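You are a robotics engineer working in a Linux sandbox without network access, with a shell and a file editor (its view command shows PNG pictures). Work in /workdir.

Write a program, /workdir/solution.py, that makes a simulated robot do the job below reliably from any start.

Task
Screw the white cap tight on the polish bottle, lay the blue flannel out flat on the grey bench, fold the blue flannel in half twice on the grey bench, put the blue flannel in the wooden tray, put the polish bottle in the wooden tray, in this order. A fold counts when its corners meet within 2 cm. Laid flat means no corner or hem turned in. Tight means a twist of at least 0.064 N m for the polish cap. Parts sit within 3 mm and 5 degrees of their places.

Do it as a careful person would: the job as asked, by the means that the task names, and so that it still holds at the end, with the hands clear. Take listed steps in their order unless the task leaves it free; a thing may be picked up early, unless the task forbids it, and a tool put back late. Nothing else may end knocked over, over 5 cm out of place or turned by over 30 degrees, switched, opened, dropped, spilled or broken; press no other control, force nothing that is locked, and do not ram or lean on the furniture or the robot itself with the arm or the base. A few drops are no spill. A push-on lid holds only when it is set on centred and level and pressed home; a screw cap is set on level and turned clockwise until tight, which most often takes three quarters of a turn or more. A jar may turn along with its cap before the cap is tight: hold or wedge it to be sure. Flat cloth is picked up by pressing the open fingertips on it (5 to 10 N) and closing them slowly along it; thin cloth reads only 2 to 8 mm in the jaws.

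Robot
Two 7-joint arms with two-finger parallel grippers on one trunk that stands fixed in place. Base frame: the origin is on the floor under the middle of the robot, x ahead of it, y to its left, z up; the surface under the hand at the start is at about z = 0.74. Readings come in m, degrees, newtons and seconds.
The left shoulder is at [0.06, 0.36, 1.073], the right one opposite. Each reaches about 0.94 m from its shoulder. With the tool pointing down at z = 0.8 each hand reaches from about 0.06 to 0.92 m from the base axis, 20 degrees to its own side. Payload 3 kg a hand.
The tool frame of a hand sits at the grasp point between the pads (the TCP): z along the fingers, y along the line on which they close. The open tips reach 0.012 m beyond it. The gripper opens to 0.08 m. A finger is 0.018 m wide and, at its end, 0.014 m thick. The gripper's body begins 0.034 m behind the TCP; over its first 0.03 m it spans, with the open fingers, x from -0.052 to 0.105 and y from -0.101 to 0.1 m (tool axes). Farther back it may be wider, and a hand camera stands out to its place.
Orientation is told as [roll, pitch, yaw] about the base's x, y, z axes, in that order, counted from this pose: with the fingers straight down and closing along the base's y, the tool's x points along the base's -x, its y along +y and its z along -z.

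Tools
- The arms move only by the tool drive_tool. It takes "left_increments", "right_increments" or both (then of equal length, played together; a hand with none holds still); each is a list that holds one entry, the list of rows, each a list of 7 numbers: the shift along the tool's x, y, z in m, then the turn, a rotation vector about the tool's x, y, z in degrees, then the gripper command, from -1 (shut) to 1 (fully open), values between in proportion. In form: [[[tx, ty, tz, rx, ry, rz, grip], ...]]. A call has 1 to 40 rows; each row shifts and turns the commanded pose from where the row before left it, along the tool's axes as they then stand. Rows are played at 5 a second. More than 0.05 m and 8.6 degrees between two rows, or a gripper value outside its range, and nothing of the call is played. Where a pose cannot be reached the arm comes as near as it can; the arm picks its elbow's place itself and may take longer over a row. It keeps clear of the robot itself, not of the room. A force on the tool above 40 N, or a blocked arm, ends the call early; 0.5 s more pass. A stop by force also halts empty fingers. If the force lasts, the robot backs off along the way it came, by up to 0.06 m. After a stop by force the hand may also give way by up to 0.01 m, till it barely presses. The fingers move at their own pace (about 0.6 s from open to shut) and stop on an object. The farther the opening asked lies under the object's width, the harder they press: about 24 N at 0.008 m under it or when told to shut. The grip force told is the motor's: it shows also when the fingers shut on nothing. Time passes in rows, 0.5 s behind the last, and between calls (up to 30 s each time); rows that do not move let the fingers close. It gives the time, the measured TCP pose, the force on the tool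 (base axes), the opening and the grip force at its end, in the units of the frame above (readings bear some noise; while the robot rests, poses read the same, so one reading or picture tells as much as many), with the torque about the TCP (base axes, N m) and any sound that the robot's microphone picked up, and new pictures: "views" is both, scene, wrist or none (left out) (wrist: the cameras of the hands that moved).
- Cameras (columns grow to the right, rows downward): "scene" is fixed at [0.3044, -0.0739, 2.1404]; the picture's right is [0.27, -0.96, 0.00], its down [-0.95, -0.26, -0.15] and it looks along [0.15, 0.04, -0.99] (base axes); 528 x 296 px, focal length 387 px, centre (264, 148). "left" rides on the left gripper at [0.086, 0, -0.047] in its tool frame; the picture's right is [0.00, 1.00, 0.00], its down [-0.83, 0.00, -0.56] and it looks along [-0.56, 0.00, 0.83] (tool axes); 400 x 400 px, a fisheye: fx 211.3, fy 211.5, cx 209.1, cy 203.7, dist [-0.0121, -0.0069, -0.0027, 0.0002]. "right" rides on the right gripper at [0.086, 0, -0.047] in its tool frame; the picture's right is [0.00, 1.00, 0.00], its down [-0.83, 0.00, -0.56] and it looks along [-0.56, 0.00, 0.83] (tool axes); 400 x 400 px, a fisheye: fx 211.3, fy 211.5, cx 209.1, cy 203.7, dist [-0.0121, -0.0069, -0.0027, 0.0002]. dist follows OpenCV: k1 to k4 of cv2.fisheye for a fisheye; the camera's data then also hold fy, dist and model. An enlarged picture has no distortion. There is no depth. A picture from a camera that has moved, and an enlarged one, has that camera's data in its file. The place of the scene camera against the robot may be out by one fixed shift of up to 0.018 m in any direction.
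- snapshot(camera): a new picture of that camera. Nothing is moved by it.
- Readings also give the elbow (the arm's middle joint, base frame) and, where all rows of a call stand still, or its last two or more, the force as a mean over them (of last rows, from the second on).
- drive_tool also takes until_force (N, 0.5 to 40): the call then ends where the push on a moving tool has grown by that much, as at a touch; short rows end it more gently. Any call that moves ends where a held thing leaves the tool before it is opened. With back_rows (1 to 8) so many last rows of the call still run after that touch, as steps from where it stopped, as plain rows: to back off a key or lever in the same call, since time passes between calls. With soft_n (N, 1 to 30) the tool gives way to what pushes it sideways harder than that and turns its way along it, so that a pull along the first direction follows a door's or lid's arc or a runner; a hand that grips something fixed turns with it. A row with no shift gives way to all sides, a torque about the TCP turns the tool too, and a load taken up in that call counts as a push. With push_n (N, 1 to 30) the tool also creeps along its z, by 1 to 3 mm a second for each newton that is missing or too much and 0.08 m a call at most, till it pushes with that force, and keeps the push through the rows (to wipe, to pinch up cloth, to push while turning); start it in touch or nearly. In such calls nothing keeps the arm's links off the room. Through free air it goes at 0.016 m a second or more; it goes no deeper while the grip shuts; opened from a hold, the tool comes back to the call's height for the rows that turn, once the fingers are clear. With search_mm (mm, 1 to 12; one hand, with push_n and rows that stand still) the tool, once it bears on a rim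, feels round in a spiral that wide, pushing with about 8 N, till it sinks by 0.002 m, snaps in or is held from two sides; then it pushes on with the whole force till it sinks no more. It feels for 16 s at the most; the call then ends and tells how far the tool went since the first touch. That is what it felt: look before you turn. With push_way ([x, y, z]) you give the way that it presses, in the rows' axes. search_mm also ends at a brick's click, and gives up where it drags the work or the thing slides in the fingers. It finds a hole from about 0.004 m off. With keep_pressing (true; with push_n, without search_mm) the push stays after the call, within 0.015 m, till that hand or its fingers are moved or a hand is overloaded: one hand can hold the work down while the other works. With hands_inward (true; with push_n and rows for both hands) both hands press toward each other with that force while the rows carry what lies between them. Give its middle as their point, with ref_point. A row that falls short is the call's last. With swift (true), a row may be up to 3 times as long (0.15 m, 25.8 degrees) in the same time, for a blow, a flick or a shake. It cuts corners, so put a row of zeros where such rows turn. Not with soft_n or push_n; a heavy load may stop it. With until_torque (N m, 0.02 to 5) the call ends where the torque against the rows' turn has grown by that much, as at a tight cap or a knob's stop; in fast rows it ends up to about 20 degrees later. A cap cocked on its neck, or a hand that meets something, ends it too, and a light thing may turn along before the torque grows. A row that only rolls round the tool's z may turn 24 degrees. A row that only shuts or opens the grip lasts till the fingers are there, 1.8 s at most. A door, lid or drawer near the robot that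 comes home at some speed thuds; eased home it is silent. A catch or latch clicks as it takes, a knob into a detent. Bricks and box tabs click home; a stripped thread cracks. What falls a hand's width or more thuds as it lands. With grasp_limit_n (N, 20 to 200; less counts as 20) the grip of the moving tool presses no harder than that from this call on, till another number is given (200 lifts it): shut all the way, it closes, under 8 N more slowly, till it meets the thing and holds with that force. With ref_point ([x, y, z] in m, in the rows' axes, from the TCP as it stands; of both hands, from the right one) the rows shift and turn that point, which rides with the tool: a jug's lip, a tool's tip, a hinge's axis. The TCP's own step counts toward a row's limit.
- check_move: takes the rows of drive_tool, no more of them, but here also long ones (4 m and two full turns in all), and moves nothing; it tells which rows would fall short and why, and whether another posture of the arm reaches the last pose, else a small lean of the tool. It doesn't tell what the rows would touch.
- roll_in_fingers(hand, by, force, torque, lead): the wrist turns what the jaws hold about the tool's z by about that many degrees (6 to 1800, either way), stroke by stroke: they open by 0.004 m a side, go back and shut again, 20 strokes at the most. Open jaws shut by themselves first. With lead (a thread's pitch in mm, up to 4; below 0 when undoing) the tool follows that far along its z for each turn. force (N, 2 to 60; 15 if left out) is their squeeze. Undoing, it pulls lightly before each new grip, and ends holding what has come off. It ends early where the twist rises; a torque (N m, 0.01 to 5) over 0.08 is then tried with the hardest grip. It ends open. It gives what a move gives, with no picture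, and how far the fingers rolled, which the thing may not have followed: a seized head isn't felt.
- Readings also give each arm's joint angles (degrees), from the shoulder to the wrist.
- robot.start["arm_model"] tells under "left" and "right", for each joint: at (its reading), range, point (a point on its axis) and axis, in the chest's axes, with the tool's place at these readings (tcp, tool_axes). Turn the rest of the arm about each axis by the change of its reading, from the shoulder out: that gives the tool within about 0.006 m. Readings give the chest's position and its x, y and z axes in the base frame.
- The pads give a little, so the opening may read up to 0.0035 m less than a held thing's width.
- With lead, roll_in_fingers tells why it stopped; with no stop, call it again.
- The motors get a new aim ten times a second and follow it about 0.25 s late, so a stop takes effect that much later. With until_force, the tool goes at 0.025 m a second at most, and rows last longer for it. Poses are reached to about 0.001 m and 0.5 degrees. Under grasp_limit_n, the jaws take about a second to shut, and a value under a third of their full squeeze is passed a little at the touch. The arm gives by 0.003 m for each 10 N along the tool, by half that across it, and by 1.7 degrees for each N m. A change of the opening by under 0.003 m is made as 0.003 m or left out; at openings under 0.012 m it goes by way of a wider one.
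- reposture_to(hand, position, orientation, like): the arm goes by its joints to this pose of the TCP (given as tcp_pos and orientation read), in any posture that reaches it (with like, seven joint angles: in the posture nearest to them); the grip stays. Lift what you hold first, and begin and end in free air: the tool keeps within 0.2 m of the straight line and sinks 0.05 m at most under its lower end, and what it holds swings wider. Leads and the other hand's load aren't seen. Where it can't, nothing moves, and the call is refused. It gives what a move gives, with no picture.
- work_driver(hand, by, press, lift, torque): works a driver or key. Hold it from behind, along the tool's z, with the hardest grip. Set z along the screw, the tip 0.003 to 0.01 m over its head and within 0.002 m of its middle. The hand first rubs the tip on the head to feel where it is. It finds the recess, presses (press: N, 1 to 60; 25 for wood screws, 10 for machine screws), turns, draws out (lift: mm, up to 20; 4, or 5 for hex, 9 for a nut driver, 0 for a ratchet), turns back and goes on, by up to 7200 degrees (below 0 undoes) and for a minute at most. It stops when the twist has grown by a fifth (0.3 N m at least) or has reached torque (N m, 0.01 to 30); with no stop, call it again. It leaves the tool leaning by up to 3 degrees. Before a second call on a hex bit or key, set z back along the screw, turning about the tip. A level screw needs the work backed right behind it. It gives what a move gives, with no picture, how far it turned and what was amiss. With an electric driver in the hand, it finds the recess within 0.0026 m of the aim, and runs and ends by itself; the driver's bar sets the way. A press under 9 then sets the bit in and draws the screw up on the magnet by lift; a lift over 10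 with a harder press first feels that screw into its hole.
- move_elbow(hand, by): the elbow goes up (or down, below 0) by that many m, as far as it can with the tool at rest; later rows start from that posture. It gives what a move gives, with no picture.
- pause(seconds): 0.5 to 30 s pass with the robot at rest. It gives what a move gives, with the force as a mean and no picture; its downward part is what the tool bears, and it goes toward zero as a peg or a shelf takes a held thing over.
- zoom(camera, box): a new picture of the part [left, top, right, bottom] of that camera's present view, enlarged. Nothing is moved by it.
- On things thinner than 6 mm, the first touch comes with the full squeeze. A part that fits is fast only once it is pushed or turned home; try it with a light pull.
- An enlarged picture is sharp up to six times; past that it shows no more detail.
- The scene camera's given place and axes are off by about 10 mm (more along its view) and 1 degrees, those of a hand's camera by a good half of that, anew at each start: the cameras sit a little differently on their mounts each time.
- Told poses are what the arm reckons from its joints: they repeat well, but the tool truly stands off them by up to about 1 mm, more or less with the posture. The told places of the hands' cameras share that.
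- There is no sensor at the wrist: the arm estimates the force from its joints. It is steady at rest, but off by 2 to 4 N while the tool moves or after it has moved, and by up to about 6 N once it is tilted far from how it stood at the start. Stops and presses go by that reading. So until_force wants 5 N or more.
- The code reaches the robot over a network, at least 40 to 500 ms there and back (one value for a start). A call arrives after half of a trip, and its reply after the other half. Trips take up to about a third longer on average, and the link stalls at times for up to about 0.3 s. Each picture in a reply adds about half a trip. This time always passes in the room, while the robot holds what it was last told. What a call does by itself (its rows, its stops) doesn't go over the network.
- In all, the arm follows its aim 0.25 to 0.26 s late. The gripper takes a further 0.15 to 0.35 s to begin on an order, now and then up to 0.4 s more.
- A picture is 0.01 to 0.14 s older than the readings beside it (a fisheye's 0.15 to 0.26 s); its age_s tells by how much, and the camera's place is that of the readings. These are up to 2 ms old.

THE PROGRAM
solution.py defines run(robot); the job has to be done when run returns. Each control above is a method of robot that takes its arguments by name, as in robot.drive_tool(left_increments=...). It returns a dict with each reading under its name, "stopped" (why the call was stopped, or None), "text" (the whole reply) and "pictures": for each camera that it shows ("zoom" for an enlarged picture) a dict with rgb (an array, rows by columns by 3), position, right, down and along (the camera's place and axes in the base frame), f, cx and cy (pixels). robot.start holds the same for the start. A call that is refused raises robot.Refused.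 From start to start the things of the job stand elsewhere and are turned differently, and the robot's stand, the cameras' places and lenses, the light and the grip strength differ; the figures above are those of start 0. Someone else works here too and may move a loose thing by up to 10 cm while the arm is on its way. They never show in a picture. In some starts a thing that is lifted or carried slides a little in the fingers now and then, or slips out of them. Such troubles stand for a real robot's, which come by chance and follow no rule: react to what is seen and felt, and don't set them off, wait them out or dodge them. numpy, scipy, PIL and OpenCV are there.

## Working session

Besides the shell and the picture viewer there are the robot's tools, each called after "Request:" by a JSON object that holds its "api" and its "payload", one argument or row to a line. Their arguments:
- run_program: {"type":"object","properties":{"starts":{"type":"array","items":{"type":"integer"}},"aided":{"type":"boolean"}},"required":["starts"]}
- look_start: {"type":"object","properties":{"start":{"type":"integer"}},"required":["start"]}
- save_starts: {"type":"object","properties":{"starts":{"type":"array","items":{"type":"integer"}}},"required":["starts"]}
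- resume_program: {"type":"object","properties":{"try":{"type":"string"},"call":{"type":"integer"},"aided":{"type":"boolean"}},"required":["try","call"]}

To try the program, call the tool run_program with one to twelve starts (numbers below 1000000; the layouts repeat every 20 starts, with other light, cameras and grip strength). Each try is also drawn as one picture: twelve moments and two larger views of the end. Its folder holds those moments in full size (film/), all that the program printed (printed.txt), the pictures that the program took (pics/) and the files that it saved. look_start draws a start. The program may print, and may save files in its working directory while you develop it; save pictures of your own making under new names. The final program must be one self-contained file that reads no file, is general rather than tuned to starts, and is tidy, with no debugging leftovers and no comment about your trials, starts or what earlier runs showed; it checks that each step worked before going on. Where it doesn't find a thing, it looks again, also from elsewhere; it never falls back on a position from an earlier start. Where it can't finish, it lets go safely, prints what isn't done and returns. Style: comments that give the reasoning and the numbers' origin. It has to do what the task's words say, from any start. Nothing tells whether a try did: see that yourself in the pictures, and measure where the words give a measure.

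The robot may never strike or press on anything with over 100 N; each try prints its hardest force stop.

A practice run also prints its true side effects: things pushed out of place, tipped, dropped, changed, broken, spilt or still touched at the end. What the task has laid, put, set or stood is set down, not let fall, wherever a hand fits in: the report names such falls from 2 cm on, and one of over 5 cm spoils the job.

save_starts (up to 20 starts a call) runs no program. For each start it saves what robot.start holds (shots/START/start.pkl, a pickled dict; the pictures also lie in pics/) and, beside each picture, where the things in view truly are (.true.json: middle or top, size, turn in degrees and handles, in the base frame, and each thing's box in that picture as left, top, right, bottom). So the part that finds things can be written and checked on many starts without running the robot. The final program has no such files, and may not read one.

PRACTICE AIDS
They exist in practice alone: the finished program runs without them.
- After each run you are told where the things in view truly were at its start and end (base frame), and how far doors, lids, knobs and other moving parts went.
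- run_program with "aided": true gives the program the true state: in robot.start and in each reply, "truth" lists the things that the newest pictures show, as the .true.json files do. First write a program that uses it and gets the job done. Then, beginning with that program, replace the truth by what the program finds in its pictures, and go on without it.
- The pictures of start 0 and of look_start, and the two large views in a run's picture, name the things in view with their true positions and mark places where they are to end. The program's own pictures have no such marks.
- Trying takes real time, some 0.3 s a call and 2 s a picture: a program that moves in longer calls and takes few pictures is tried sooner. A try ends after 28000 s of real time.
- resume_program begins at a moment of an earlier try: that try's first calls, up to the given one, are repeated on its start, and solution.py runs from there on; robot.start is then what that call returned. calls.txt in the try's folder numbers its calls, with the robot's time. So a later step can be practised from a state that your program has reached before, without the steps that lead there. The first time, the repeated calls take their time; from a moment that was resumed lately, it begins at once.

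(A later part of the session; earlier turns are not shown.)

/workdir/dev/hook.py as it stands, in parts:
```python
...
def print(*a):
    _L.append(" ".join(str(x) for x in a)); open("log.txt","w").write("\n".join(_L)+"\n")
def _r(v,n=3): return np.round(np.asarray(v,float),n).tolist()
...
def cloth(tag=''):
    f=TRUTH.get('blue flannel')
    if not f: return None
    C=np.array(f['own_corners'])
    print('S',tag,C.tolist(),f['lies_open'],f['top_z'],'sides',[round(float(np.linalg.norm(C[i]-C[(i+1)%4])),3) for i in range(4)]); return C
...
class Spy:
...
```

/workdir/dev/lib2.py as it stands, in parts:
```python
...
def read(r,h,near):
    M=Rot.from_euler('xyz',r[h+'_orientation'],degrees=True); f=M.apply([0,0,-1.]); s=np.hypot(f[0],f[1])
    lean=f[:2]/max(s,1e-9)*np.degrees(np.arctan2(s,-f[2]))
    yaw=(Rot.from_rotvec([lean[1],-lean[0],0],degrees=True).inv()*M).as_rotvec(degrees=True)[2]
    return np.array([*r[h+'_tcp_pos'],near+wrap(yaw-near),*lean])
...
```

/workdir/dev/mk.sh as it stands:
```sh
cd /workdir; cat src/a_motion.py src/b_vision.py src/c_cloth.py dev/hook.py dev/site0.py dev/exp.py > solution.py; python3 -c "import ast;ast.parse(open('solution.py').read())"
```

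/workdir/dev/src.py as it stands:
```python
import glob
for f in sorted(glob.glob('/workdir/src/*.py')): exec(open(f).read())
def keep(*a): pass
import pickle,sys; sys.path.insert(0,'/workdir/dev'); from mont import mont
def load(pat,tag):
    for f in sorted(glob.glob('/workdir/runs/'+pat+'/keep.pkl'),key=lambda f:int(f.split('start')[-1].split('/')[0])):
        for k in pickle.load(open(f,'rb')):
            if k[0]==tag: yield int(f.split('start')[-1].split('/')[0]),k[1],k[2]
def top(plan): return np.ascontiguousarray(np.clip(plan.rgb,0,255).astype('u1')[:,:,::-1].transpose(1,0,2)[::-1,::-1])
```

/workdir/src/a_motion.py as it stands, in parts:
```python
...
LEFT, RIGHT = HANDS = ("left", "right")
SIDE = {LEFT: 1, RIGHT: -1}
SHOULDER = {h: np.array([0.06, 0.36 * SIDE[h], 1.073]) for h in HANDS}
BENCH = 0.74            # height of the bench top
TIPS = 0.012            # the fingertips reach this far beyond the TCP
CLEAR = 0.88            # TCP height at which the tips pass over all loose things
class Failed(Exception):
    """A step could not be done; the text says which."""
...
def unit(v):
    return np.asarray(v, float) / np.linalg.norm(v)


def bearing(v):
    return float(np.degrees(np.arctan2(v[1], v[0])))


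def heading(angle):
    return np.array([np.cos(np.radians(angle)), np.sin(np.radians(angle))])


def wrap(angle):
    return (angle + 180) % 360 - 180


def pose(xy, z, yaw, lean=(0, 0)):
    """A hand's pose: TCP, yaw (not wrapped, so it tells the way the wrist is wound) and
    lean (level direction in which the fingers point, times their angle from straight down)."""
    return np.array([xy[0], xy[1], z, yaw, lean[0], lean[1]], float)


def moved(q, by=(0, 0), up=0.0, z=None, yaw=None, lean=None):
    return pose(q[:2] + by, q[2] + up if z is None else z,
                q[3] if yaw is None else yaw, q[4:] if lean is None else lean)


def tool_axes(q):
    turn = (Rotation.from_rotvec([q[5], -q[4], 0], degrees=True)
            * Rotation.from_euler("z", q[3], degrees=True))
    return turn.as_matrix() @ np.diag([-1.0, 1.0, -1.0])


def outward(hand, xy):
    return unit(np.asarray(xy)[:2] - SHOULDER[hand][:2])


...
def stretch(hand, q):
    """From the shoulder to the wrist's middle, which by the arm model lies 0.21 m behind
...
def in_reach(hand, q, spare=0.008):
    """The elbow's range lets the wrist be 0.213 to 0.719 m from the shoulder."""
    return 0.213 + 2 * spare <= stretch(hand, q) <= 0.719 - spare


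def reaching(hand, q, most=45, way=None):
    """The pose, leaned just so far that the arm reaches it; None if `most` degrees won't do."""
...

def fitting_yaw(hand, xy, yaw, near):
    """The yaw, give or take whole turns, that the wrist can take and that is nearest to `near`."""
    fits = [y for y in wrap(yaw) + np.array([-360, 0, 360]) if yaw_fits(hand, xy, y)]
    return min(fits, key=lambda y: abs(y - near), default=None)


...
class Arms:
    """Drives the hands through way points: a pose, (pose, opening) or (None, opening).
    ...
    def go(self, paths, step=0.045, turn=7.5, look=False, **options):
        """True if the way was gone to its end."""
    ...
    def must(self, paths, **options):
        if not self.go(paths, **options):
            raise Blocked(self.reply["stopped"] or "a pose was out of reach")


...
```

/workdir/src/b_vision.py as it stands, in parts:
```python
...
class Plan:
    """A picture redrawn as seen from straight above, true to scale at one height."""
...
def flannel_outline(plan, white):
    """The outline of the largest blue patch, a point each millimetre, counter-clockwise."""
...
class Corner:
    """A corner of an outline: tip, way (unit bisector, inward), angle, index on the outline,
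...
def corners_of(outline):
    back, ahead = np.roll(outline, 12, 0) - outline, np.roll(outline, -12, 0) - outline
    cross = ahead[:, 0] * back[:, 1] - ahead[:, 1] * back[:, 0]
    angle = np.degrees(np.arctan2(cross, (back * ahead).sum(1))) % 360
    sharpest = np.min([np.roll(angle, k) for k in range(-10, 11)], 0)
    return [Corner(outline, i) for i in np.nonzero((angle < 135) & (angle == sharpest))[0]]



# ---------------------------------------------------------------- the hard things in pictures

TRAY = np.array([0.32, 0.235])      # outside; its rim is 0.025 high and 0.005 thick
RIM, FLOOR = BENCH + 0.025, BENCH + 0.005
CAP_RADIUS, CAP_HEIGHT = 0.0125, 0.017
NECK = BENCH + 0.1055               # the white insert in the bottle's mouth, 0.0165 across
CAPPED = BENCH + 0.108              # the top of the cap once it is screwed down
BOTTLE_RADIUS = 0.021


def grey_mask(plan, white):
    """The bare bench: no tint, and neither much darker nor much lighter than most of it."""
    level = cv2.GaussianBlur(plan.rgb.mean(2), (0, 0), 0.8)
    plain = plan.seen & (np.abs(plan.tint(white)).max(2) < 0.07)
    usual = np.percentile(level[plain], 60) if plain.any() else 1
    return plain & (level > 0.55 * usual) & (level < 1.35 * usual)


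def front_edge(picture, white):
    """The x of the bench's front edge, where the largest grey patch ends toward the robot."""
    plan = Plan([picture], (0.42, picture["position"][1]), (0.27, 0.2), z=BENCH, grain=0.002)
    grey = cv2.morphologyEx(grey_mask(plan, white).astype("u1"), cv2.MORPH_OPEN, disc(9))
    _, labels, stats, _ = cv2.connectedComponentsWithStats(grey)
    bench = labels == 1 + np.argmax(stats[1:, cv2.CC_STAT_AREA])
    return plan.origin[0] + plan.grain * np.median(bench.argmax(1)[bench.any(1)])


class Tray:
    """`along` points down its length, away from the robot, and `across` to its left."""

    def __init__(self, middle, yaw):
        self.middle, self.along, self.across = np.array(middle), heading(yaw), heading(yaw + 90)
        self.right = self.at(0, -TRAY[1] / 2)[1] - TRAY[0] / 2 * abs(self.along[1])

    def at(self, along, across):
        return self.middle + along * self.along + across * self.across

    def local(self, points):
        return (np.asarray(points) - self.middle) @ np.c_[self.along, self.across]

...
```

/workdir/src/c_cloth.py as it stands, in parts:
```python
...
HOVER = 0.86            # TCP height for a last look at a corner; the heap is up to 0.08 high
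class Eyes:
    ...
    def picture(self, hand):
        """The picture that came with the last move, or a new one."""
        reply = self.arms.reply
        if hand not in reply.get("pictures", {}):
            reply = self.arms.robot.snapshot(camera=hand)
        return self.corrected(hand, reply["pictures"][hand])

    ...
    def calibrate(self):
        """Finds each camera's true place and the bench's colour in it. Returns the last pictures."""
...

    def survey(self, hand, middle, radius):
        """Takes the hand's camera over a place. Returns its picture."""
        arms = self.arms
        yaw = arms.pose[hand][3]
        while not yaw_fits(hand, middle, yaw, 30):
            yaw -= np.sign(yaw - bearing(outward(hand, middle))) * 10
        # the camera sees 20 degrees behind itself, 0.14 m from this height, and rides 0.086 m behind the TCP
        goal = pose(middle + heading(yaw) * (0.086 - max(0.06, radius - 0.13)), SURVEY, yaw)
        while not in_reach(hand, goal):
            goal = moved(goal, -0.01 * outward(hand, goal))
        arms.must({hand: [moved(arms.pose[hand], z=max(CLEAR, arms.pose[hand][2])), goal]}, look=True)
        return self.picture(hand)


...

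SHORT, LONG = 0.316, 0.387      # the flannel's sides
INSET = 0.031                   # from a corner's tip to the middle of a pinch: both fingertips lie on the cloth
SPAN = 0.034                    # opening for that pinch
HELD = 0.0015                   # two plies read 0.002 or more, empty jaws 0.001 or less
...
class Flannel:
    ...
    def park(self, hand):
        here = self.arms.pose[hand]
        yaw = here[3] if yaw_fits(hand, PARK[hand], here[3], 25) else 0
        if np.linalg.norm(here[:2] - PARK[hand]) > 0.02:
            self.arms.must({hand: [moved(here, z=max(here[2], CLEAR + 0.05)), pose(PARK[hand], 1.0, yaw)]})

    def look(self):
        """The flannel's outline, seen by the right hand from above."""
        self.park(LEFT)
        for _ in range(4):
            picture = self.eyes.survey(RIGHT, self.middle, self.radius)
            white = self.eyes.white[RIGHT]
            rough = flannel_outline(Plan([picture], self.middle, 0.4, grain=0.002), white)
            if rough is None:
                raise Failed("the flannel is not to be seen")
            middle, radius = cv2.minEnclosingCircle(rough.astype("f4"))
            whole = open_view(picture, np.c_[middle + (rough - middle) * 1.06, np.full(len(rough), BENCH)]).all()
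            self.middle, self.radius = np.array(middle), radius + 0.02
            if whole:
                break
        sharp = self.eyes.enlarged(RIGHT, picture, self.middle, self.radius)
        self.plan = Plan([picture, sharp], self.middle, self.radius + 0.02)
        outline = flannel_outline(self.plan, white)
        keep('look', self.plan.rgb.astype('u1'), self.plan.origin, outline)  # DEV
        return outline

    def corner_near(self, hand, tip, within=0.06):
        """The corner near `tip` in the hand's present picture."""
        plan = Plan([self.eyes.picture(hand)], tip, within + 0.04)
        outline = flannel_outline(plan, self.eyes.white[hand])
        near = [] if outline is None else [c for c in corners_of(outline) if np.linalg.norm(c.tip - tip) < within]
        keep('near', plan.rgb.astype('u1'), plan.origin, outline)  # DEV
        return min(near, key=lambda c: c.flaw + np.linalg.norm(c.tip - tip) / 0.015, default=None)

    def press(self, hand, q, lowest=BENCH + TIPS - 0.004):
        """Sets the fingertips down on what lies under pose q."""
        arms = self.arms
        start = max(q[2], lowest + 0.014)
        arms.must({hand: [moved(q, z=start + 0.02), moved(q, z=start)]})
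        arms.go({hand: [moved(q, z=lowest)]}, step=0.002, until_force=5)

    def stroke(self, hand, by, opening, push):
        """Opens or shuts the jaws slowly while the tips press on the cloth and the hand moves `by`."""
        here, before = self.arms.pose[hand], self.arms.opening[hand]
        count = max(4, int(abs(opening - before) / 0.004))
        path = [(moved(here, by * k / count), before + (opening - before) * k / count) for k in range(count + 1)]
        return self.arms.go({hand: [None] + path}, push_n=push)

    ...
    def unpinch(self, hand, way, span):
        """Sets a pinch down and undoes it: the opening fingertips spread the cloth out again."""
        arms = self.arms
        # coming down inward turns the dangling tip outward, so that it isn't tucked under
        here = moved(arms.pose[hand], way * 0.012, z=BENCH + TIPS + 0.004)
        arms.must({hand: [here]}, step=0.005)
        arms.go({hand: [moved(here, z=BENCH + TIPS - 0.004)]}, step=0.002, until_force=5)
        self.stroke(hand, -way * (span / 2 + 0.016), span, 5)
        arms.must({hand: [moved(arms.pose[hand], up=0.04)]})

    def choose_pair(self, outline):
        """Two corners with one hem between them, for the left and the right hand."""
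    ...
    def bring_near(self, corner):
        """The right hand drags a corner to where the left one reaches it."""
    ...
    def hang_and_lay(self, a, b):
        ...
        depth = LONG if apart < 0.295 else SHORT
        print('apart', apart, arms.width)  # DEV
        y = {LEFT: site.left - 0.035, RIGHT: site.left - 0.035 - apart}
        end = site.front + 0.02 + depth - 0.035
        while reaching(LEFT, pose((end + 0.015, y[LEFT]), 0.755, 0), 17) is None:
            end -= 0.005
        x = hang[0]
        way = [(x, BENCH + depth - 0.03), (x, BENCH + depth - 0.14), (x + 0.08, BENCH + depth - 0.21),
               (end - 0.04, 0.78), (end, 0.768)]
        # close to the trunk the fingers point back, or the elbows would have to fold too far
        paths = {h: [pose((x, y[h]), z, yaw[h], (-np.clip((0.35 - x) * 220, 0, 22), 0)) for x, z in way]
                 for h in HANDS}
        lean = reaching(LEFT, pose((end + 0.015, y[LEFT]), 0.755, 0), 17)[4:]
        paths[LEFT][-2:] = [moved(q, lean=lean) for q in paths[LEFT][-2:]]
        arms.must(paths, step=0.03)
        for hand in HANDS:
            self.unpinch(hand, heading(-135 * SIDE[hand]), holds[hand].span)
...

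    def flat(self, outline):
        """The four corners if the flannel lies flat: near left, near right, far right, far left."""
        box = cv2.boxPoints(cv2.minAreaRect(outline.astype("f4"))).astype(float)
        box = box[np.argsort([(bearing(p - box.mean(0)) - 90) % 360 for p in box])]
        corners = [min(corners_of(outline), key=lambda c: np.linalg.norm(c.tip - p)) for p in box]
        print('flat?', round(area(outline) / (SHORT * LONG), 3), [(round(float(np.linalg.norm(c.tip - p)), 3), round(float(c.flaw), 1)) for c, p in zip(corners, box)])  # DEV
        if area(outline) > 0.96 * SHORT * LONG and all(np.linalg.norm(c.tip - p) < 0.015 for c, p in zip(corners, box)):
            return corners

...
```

```bash
cd /workdir; python3 - <<'EOF'
import re
p='src/b_vision.py'; s=open(p).read()
s=s.replace('''    return [Corner(outline, i) for i in np.nonzero((angle < 135) & (angle == sharpest))[0]]

''','''    return [Corner(outline, i) for i in np.nonzero((angle < 135) & (angle == sharpest))[0]]


class Sheet:
    """Straight lines through the four sides of an outline. Their `corners` come in the order
    near left, near right, far right, far left; `gaps` tells how far the cloth stays off each,
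    and `dent` how far it strays from the lines elsewhere."""

    def __init__(self, outline):
        box = cv2.boxPoints(cv2.minAreaRect(outline.astype("f4"))).astype(float)
        box = box[np.argsort([(bearing(p - box.mean(0)) - 90) % 360 for p in box])]
        sides = np.roll(box, -1, 0) - box
        depths = np.array([(outline - a) @ leftward(unit(side)) for a, side in zip(box, sides)])
        normals, offsets = [], []
        for k, (a, side) in enumerate(zip(box, sides)):
            hem = outline[(depths.argmin(0) == k) & (np.abs((outline - a) @ side / (side @ side) - 0.5) < 0.38)]
            line = [*unit(side), *a]
            if len(hem) > 20:
                line = cv2.fitLine((1000 * hem).astype("f4"), cv2.DIST_HUBER, 0, 0.01, 0.01).ravel() / [1, 1, 1000, 1000]
            normals.append(leftward(line[:2]))
            offsets.append(normals[-1] @ line[2:])
        normals, offsets = np.array(normals), np.array(offsets)
        self.place(np.array([np.linalg.lstsq(normals[[k - 1, k]], offsets[[k - 1, k]], rcond=None)[0]
                             for k in range(4)]))
        to_corners = np.linalg.norm(outline[:, None] - self.corners, axis=-1)
        self.gaps = to_corners.min(0)
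        self.dent = np.abs(outline @ normals.T - offsets).min(1)[to_corners.min(1) > 0.05].max(initial=0)
        self.outline = outline

    def place(self, corners):
        self.corners, self.middle = corners, corners.mean(0)
        lengthwise = (corners[2] + corners[3] - corners[0] - corners[1]) / 2
        self.ahead, self.length = unit(lengthwise), np.linalg.norm(lengthwise)
        self.left = leftward(self.ahead)
        self.width = (corners[0] + corners[3] - corners[1] - corners[2]) @ self.left / 2


def edge_along(outline, point, way):
    """Where the outline is met on going from `point` along `way`, over a fingertip's width."""
    ahead, aside = ((outline - point) @ np.c_[way, leftward(way)]).T
    met = ahead[(np.abs(aside) < 0.008) & (ahead > 0)]
    if len(met) == 0:
        raise Failed("an edge of the flannel is not to be seen")
    return point + way * np.median(met[met < met.min() + 0.015])
''')
open(p,'w').write(s)
p='src/a_motion.py'; s=open(p).read()
s=s.replace('''def wrap(angle):''','''def leftward(v):
    return np.array([-v[1], v[0]])


def wrap(angle):''')
s=s.replace('''def fitting_yaw(''','''def kept_over(q, height):
    """The pose, raised so far that the gripper's body and camera stay above this height."""
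    corners = np.array([[x, y, z] for x, side, z in ((-0.052, 0.03, -0.034), (-0.032, 0.1, -0.034),
                                                     (0.032, 0.1, -0.034), (0.11, 0.02, -0.04))
                        for y in (-side, side)])
    return moved(q, z=max(q[2], height - (corners @ tool_axes(q)[2]).min()))


def fitting_yaw(''')
open(p,'w').write(s)

p='src/c_cloth.py'; s=open(p).read()
s=s.replace('SHORT, LONG = 0.316, 0.387 ','SHORT, LONG = 0.314, 0.392 ').replace('INSET = 0.031 ','INSET = 0.029 ')
s=s.replace('''    def survey(self, hand, middle, radius):
        """Takes the hand's camera over a place. Returns its picture."""
        arms = self.arms
        yaw = arms.pose[hand][3]
''','''    def survey(self, hand, middle, radius, yaw=None):
        """Takes the hand's camera over a place. Returns its picture."""
        arms = self.arms
        yaw = arms.pose[hand][3] if yaw is None else yaw
''')
s=s.replace('''        while not in_reach(hand, goal):
            goal = moved(goal, -0.01 * outward(hand, goal))
''','''        while not in_reach(hand, goal):
            goal = moved(goal, 0.01 * outward(hand, goal) * (-1 if stretch(hand, goal) > 0.4 else 1))
''')
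s=s.replace('''        arms.must({hand: [moved(arms.pose[hand], z=max(CLEAR, arms.pose[hand][2])), goal]}, look=True)''','''        arms.must({hand: [moved(arms.pose[hand], z=max(CLEAR, arms.pose[hand][2])), goal]}, turn=8.4, look=True)''')
s=s.replace('''    def look(self):''','''    def look(self, yaw=None):''').replace('self.eyes.survey(RIGHT, self.middle, self.radius)','self.eyes.survey(RIGHT, self.middle, self.radius, yaw)')
s=s.replace('''    def corner_near(self, hand, tip, within=0.06):
        """The corner near `tip` in the hand's present picture."""
        plan = Plan([self.eyes.picture(hand)], tip, within + 0.04)
        outline = flannel_outline(plan, self.eyes.white[hand])
        near = [] if outline is None else [c for c in corners_of(outline) if np.linalg.norm(c.tip - tip) < within]
        keep('near', plan.rgb.astype('u1'), plan.origin, outline)  # DEV
''','''    def close_look(self, hand, xy, z=BENCH + 0.002):
        """The outline round a place in the hand's present picture."""
        plan = Plan([self.eyes.picture(hand)], xy, 0.1, z)
        outline = flannel_outline(plan, self.eyes.white[hand])
        keep('near', plan.rgb.astype('u1'), plan.origin, outline)  # DEV
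        if outline is None:
            raise Failed("the flannel is not where it was")
        return outline

    def corner_near(self, hand, tip, within=0.06):
        near = [c for c in corners_of(self.close_look(hand, tip)) if np.linalg.norm(c.tip - tip) < within]
''')
s=s.replace('''        here = moved(arms.pose[hand], way * 0.012, z=BENCH + TIPS + 0.004)
        arms.must({hand: [here]}, step=0.005)''','''        here = moved(arms.pose[hand], way * 0.02, z=BENCH + TIPS + 0.004)
        arms.must({hand: [here]}, step=0.005)''').replace('-way * (span / 2 + 0.016)','-way * (span / 2 + 0.024)')
s=s.replace('(end - 0.04, 0.78), (end, 0.768)]','(end - 0.04, 0.788), (end, 0.777)]')
i=s.index('    def flat(self, outline):')
s=s[:i]+'''    def rub(self, hand, start, end):
        """Drags the top ply from one place to another under the shut fingertips."""
        arms = self.arms
        yaw = fitting_yaw(hand, start, -90 * SIDE[hand] + bearing(outward(hand, start)), 0)
        leans = [reaching(hand, pose(xy, BENCH + TIPS, yaw), 17) for xy in (start, end)]
        q = pose(start, 0.768, yaw, max((r[4:] for r in leans), key=np.linalg.norm))
        arms.must({hand: [(moved(arms.pose[hand], z=max(arms.pose[hand][2], CLEAR)), 0.0), moved(q, z=CLEAR)]})
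        self.press(hand, q)
        arms.go({hand: [None, moved(arms.pose[hand], end - start)]}, step=0.005, push_n=5)
        arms.must({hand: [moved(arms.pose[hand], z=HOVER)]}, look=True)

    def turn_out(self, sheet, k):
        """Frees a corner that is tucked under. Dragged inward, the top ply rolls off the tip,
        which sticks to the bench; then the tip itself is drawn back to its place."""
        goal, gap = sheet.corners[k], sheet.gaps[k]
        way = unit(unit(sheet.corners[k - 1] - goal) + unit(sheet.corners[k - 3] - goal))
        hand = RIGHT if reaching(RIGHT, pose(goal, BENCH + TIPS, 0), 12) is not None else LEFT
        self.park(OTHER[hand])
        self.rub(hand, goal + way * (2 * gap + 0.022), goal + way * (4 * gap + 0.035))
        corner = self.corner_near(hand, goal + way * (2 * gap + 0.013))
        if corner is not None:
            self.rub(hand, corner.tip + 0.011 * corner.way, goal + 0.008 * way)

    def spread(self, tries=8):
        """Lays the flannel flat with its long sides pointing away. Returns it as a Sheet."""
        mended = 0
        for _ in range(tries):
            outline = self.look()
            cloth('look')  # DEV
            sheet = Sheet(outline)
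            print('# sheet', _r([sheet.length, sheet.width, sheet.dent]), _r(sheet.gaps), _r(sheet.corners))  # DEV
            whole = abs(sheet.length - LONG) < 0.012 and abs(sheet.width - SHORT) < 0.012 and sheet.dent < 0.01
            if whole and sheet.gaps.max() < 0.008:
                return sheet
            if whole and mended < 2 and sheet.gaps.max() < 0.045:
                mended += 1
                self.turn_out(sheet, int(sheet.gaps.argmax()))
                continue
            mended = 0
            pair = self.choose_pair(outline)
            if pair is None:
                raise Failed("no corners")
            a, b = pair
            if not in_reach(LEFT, pose(a.tip + (INSET + SPAN / 2) * a.way, 0.752, 0)):
                self.bring_near(a)
            else:
                self.hang_and_lay(a, b)
        raise Failed("the flannel is not laid flat")

    # ------------------------------------------------------------ folding

    def fold_once(self, sheet):
        """Pinches up the middle line at both hems, so that the halves hang together, and lays
        them down with the fold to the left, beside the tray."""
        arms, site = self.arms, self.site
        # a second look with the camera turned round cancels its tilt on the mount
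        yaw = arms.pose[RIGHT][3]
        again = Sheet(self.look(yaw + 180 * np.sign(bearing(outward(RIGHT, sheet.middle)) + 45 - yaw)))
        print('# looks', _r(sheet.middle - again.middle), _r((sheet.middle + again.middle) / 2 - cloth('flat')[:, :2].mean(0), 4))  # DEV
        sheet.place((sheet.corners + again.corners) / 2)
        across = unit(sheet.left + V['skew'] * sheet.ahead)
        span = 0.046
        grasp = {h: pose(sheet.middle - 0.0015 * sheet.ahead + SIDE[h] * across * (sheet.width / 2 - 0.016),
                         BENCH + TIPS, bearing(across) - 180 * (h == LEFT)) for h in HANDS}
        grasp[LEFT] = reaching(LEFT, grasp[LEFT], 17, -across)
        if grasp[LEFT] is None:
            raise Failed("the flannel lies out of the left hand's reach")
        arms.must({h: [(moved(grasp[h], z=0.95), span), moved(grasp[h], z=0.80), moved(grasp[h], z=0.763)]
                   for h in HANDS}, turn=8.4)
        for hand in HANDS:
            arms.go({hand: [moved(grasp[hand], z=0.748)]}, step=0.002, until_force=5)
        for hand in (RIGHT, LEFT):
            self.stroke(hand, np.zeros(2), 0.0, 7)
        arms.must({h: [moved(arms.pose[h], up=0.012)] for h in HANDS})
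        if min(arms.width.values()) < HELD:
            raise Failed("a pinch at the flannel's middle missed")

        start = {h: arms.pose[h] for h in HANDS}
        middle, gap = (start[LEFT] + start[RIGHT])[:2] / 2, (start[LEFT] - start[RIGHT])[:2]

        def both(xy, z, share, leans):
            turn = share * wrap(line - bearing(gap))
            half = heading(bearing(gap) + turn) * np.linalg.norm(gap) / 2
            return {h: pose(xy + SIDE[h] * half, z, start[h][3] + turn, (0, -SIDE[h] * lean))
                    for h, lean in zip(HANDS, leans)}

        # The left hand ends in front of the right one; they lean apart to keep the arms clear.
        line, drop = 176, LONG / 2
        way, top = heading(line - 90), BENCH + TIPS + drop + 0.01
        end = np.array([site.fold_from + SHORT / 2, site.left - 0.03])
        begin = end - way * (drop + 0.04)
        stages = [both(middle, top, 0, (15, 15))]
        stages += [both(middle + (begin - middle) * k, top, k, (15 + 30 * k, 15)) for k in (0.25, 0.5, 0.75, 1)]
        # the last 0.04 m drag the hems, which draws out whatever has turned under
        stages += [both(begin + way * gone, z, 1, leans) for gone, z, leans in [
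            (0.35 * drop, top - 0.3 * drop, (38, 15)), (0.8 * drop, top - 0.72 * drop, (25, 15)),
            (drop + 0.02, 0.78, (13, 10)), (drop + 0.04, 0.765, (11, 9))]]
        arms.must({h: [stage[h] for stage in stages[:5]] for h in HANDS}, step=0.025, turn=6)
        arms.must({h: [stage[h] for stage in stages[5:]] for h in HANDS}, step=0.018)
        arms.must({h: [(None, 0.03)] * 3 + [moved(arms.pose[h], z=CLEAR)] for h in HANDS})
        self.middle, self.radius = end - way * drop / 2, 0.21

    def scoop(self, hand, edge, inward, yaw, span, tilt):
        """Grasps all plies at an edge. One fingertip stands on the cloth; the other, tilted down
        onto the bench 0.005 m outside, sweeps the edge up against it. Returns the edge's place."""
        arms = self.arms
        sine = np.sin(np.radians(tilt))
        z = BENCH + TIPS + (span / 2 + 0.014) * sine
        offset = inward * (span / 2 - 0.005 - TIPS * sine)
        above = pose(edge + offset, 0.83, yaw, inward * tilt)
        here = arms.pose[hand]
        arms.must({hand: [(moved(here, z=max(here[2], CLEAR)), span), moved(above, z=max(CLEAR, min(here[2], 0.93))),
                          above]}, turn=8.4, look=True)
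        outline = self.close_look(hand, edge, BENCH + 0.004)
        edge = edge_along(outline, edge + 0.03 * inward, -inward)
        q = pose(edge + offset, z, yaw, inward * tilt)
        arms.must({hand: [moved(q, up=0.04), moved(q, up=0.018)]})
        arms.go({hand: [moved(q, up=-0.008)]}, step=0.002, until_force=5)
        here, count = arms.pose[hand], int(span / 0.004)
        sweep = [(moved(here, inward * span / 2 * k / count, up=-span / 2 * sine * k / count), span * (1 - k / count))
                 for k in range(count + 1)]
        arms.go({hand: [None] * 2 + sweep + [None] * 2}, push_n=7)
        arms.must({hand: [moved(arms.pose[hand], up=0.025, lean=(0, 0))]}, look=True)
        cloth('scoop')  # DEV
        return edge

    def fold_again(self, sheet):
        """Scoops up both plies at the near end and carries them onto the far end."""
        arms = self.arms
        ahead, left = sheet.ahead, sheet.left
        goal = {}
        for hand, k, inset in ((RIGHT, 1, V['inr']), (LEFT, 0, V['inl'])):
            near, far = sheet.corners[k] - SIDE[hand] * inset * left, sheet.corners[3 - k] - SIDE[hand] * inset * left
            near, far = edge_along(sheet.outline, near + 0.05 * ahead, -ahead), edge_along(sheet.outline, far - 0.05 * ahead, ahead)
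            edge = self.scoop(hand, near, ahead, bearing(left) - 180 * (hand == LEFT), 0.045, 1.8)
            held = (arms.pose[hand][:2] - edge) @ ahead
            print('# scoop', hand, _r(edge - near, 4), held)  # DEV
            goal[hand] = far + edge - near - (held + V['short']) * ahead
            if hand == RIGHT:
                arms.must({RIGHT: [moved(arms.pose[RIGHT], z=0.775, lean=left * 28)]})
        start = {h: arms.pose[h] for h in HANDS}

        def stage(hand, share, z, on=0.0):
            q = pose(start[hand][:2] + (goal[hand] - start[hand][:2]) * share + on * ahead, z, start[hand][3],
                     -SIDE[hand] * left * (V['lean'] if hand == RIGHT else 8))
            return kept_over(reaching(hand, q), RIM + 0.004 if hand == LEFT else BENCH + 0.004)

        arms.must({h: [stage(h, share, z) for share, z in [(0.2, 0.805), (0.4, 0.84), (0.5, 0.845), (0.6, 0.84),
                                                           (0.85, 0.80), (1, V['zr'])]] for h in HANDS}, step=0.02, look=True)
        cloth('down')  # DEV
        arms.must({h: [(stage(h, 1, V['zr'], 0.03 * k / 4), 0.06 * k / 4) for k in range(1, 5)] + [None] * 2 for h in HANDS}, look=True)
        cloth('open')  # DEV
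        arms.must({RIGHT: [stage(RIGHT, 1, V['zr'], 0.08)], LEFT: [stage(LEFT, 1, V['zr'], 0.06)]}, step=0.01, look=True)
        cloth('wiped')  # DEV
        arms.must({h: [moved(arms.pose[h], -0.02 * outward(h, arms.pose[h]), z=CLEAR)] for h in HANDS})
        self.middle, self.radius = sheet.middle + ahead * sheet.length / 4, 0.15

    def into_tray(self, sheet):
        """Draws the folded flannel over the tray's rim by the middle of its closed side."""
        arms, tray = self.arms, self.site.tray
        edge = edge_along(sheet.outline, sheet.middle, sheet.left)
        room = TRAY / 2 - 0.005
        along = np.clip(tray.local(edge)[0], -room[0] + sheet.length / 2 + 0.015, room[0] - sheet.length / 2 - 0.015)
        end = tray.at(along, room[1] - 0.012)
        hand = min(HANDS, key=lambda h: max(stretch(h, pose(xy, BENCH + TIPS, 0)) for xy in (edge, end)))
        self.park(OTHER[hand])
        edge = self.scoop(hand, edge, -sheet.left, bearing(sheet.ahead), V['span'], V['tilt'])
        here = arms.pose[hand]
        held = (edge - here[:2]) @ sheet.left
        print('# transfer', hand, held, _r(end))  # DEV
        end = pose(end - held * tray.across, V['zt'], bearing(tray.along))
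        arms.must({hand: [moved(here, 0.02 * sheet.left, z=V['zt']), moved(end, -0.12 * tray.across)]}, step=0.012, look=True)
        cloth('half')  # DEV
        arms.must({hand: [moved(end, 0.008 * tray.across), moved(end, z=0.772)]}, step=0.012, look=True)
        cloth('down')  # DEV
        arms.must({hand: [(moved(end, tray.across * 0.02 * k / 4, z=0.772), 0.036 * k / 4) for k in range(1, 5)] + [None] * 2
                   + [moved(end, tray.across * 0.02, z=CLEAR)]}, step=0.02)
        self.middle, self.radius = tray.at(along, 0), 0.15
'''
open(p,'w').write(s)
p='src/a_motion.py'; s=open(p).read()
s=s.replace('SIDE = {LEFT: 1, RIGHT: -1}\n','SIDE = {LEFT: 1, RIGHT: -1}\nOTHER = {LEFT: RIGHT, RIGHT: LEFT}\n')
open(p,'w').write(s)
EOF
cat > dev/site0.py <<'EOF'
class Site0:
    def __init__(s):
        b=TRUTH['grey bench']['top']; t=TRUTH['care tray']; s.front=b[0]-.435; s.right=b[1]-.71
        s.tray=Tray(t['top'][:2],t['yaw']+90); s.left=s.tray.right-0.02
        s.flannel=np.array(TRUTH['blue flannel']['centre'][:2])
        x=s.tray.middle[0]-0.16-0.14
        while x>0.3 and reaching(LEFT,pose((x+SHORT,s.left-0.06),0.77,0),22) is None: x-=0.005
        s.fold_from=max(s.front+0.02,0.36,x)
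def begin(robot):
    robot=Spy(robot); arms=Arms(robot); eyes=Eyes(arms); eyes.calibrate(); print('cal',{h:_r(1000*e,1) for h,e in eyes.error.items()},eyes.white)
    site=Site0(); return arms,eyes,site,Flannel(arms,eyes,site)
START=int(_os.getcwd().split('start')[-1])
EOF
cp dev/exp.py dev/exp030.py
cat > dev/exp.py <<'EOF'
V={}
def run(robot):
    arms,eyes,site,F=begin(robot); v=(START//20)%12
    V.update(skew=[0.0,0.01,0.02][v%3],inr=[0.02,0.016][v//3%2],inl=[0.04,0.05][v//3%2],short=0.008,lean=14,zr=0.763,
             span=[0.04,0.055][v%2],tilt=[5,4][v%2],zt=[0.79,0.805][v//6])
    print('# variant',V,site.fold_from)
    try:
        sheet=F.spread(4); F.fold_once(sheet); sheet=Sheet(F.look()); cloth('fold1')
        print('# sheet', _r([sheet.length, sheet.width, sheet.dent]), _r(sheet.gaps), _r(sheet.corners))
        F.fold_again(sheet); sheet=Sheet(F.look()); C=cloth('fold2')
        print('# sheet', _r([sheet.length, sheet.width, sheet.dent]), _r(sheet.gaps), _r(sheet.corners))
        F.into_tray(sheet); F.look(); cloth('tray')
    except Failed as e: print('FAILED',e)
EOF
sh dev/mk.sh; python3 - <<'EOF'
exec(open('/workdir/dev/src.py').read())
for s,th,T in load('029*','look'):
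    sh=Sheet(th[2]); 
    if T['blue flannel']['lies_open']>0.9: print(s,np.round([sh.length,sh.width,sh.dent],3),np.round(sh.gaps,3),round(bearing(sh.ahead),1), np.round(np.array(T['blue flannel']['own_corners'])[:,:2].mean(0)-sh.middle,4))
EOF
```

```text
14 [0.388 0.312 0.002] [0.002 0.004 0.003 0.006] -3.2 [ 0.004  -0.0021]
34 [0.39  0.312 0.003] [0.003 0.005 0.002 0.013] -4.4 [-0.0025 -0.003 ]
54 [0.39  0.311 0.006] [0.002 0.004 0.004 0.04 ] -6.8 [-0.0081 -0.0122]
74 [0.392 0.31  0.003] [0.003 0.005 0.006 0.006] -3.8 [0.001  0.0003]
94 [0.39  0.31  0.003] [0.001 0.005 0.004 0.004] -5.9 [0.0053 0.0016]
114 [0.391 0.309 0.004] [0.002 0.004 0.006 0.005] -4.7 [0.0049 0.0038]
134 [0.388 0.31  0.002] [0.004 0.003 0.002 0.006] -2.1 [0.0062 0.0003]
154 [0.389 0.31  0.003] [0.001 0.005 0.004 0.01 ] -5.4 [-0.0022 -0.001 ]
174 [0.389 0.31  0.003] [0.001 0.004 0.004 0.023] -4.5 [-0.0062 -0.0024]
194 [0.391 0.312 0.002] [0.002 0.005 0.003 0.007] -3.7 [0.0045 0.0006]
214 [0.386 0.309 0.002] [0.    0.004 0.003 0.004] -4.1 [ 0.0036 -0.0003]
234 [0.389 0.31  0.003] [0.001 0.004 0.001 0.024] -5.3 [-0.0043 -0.0142]
```

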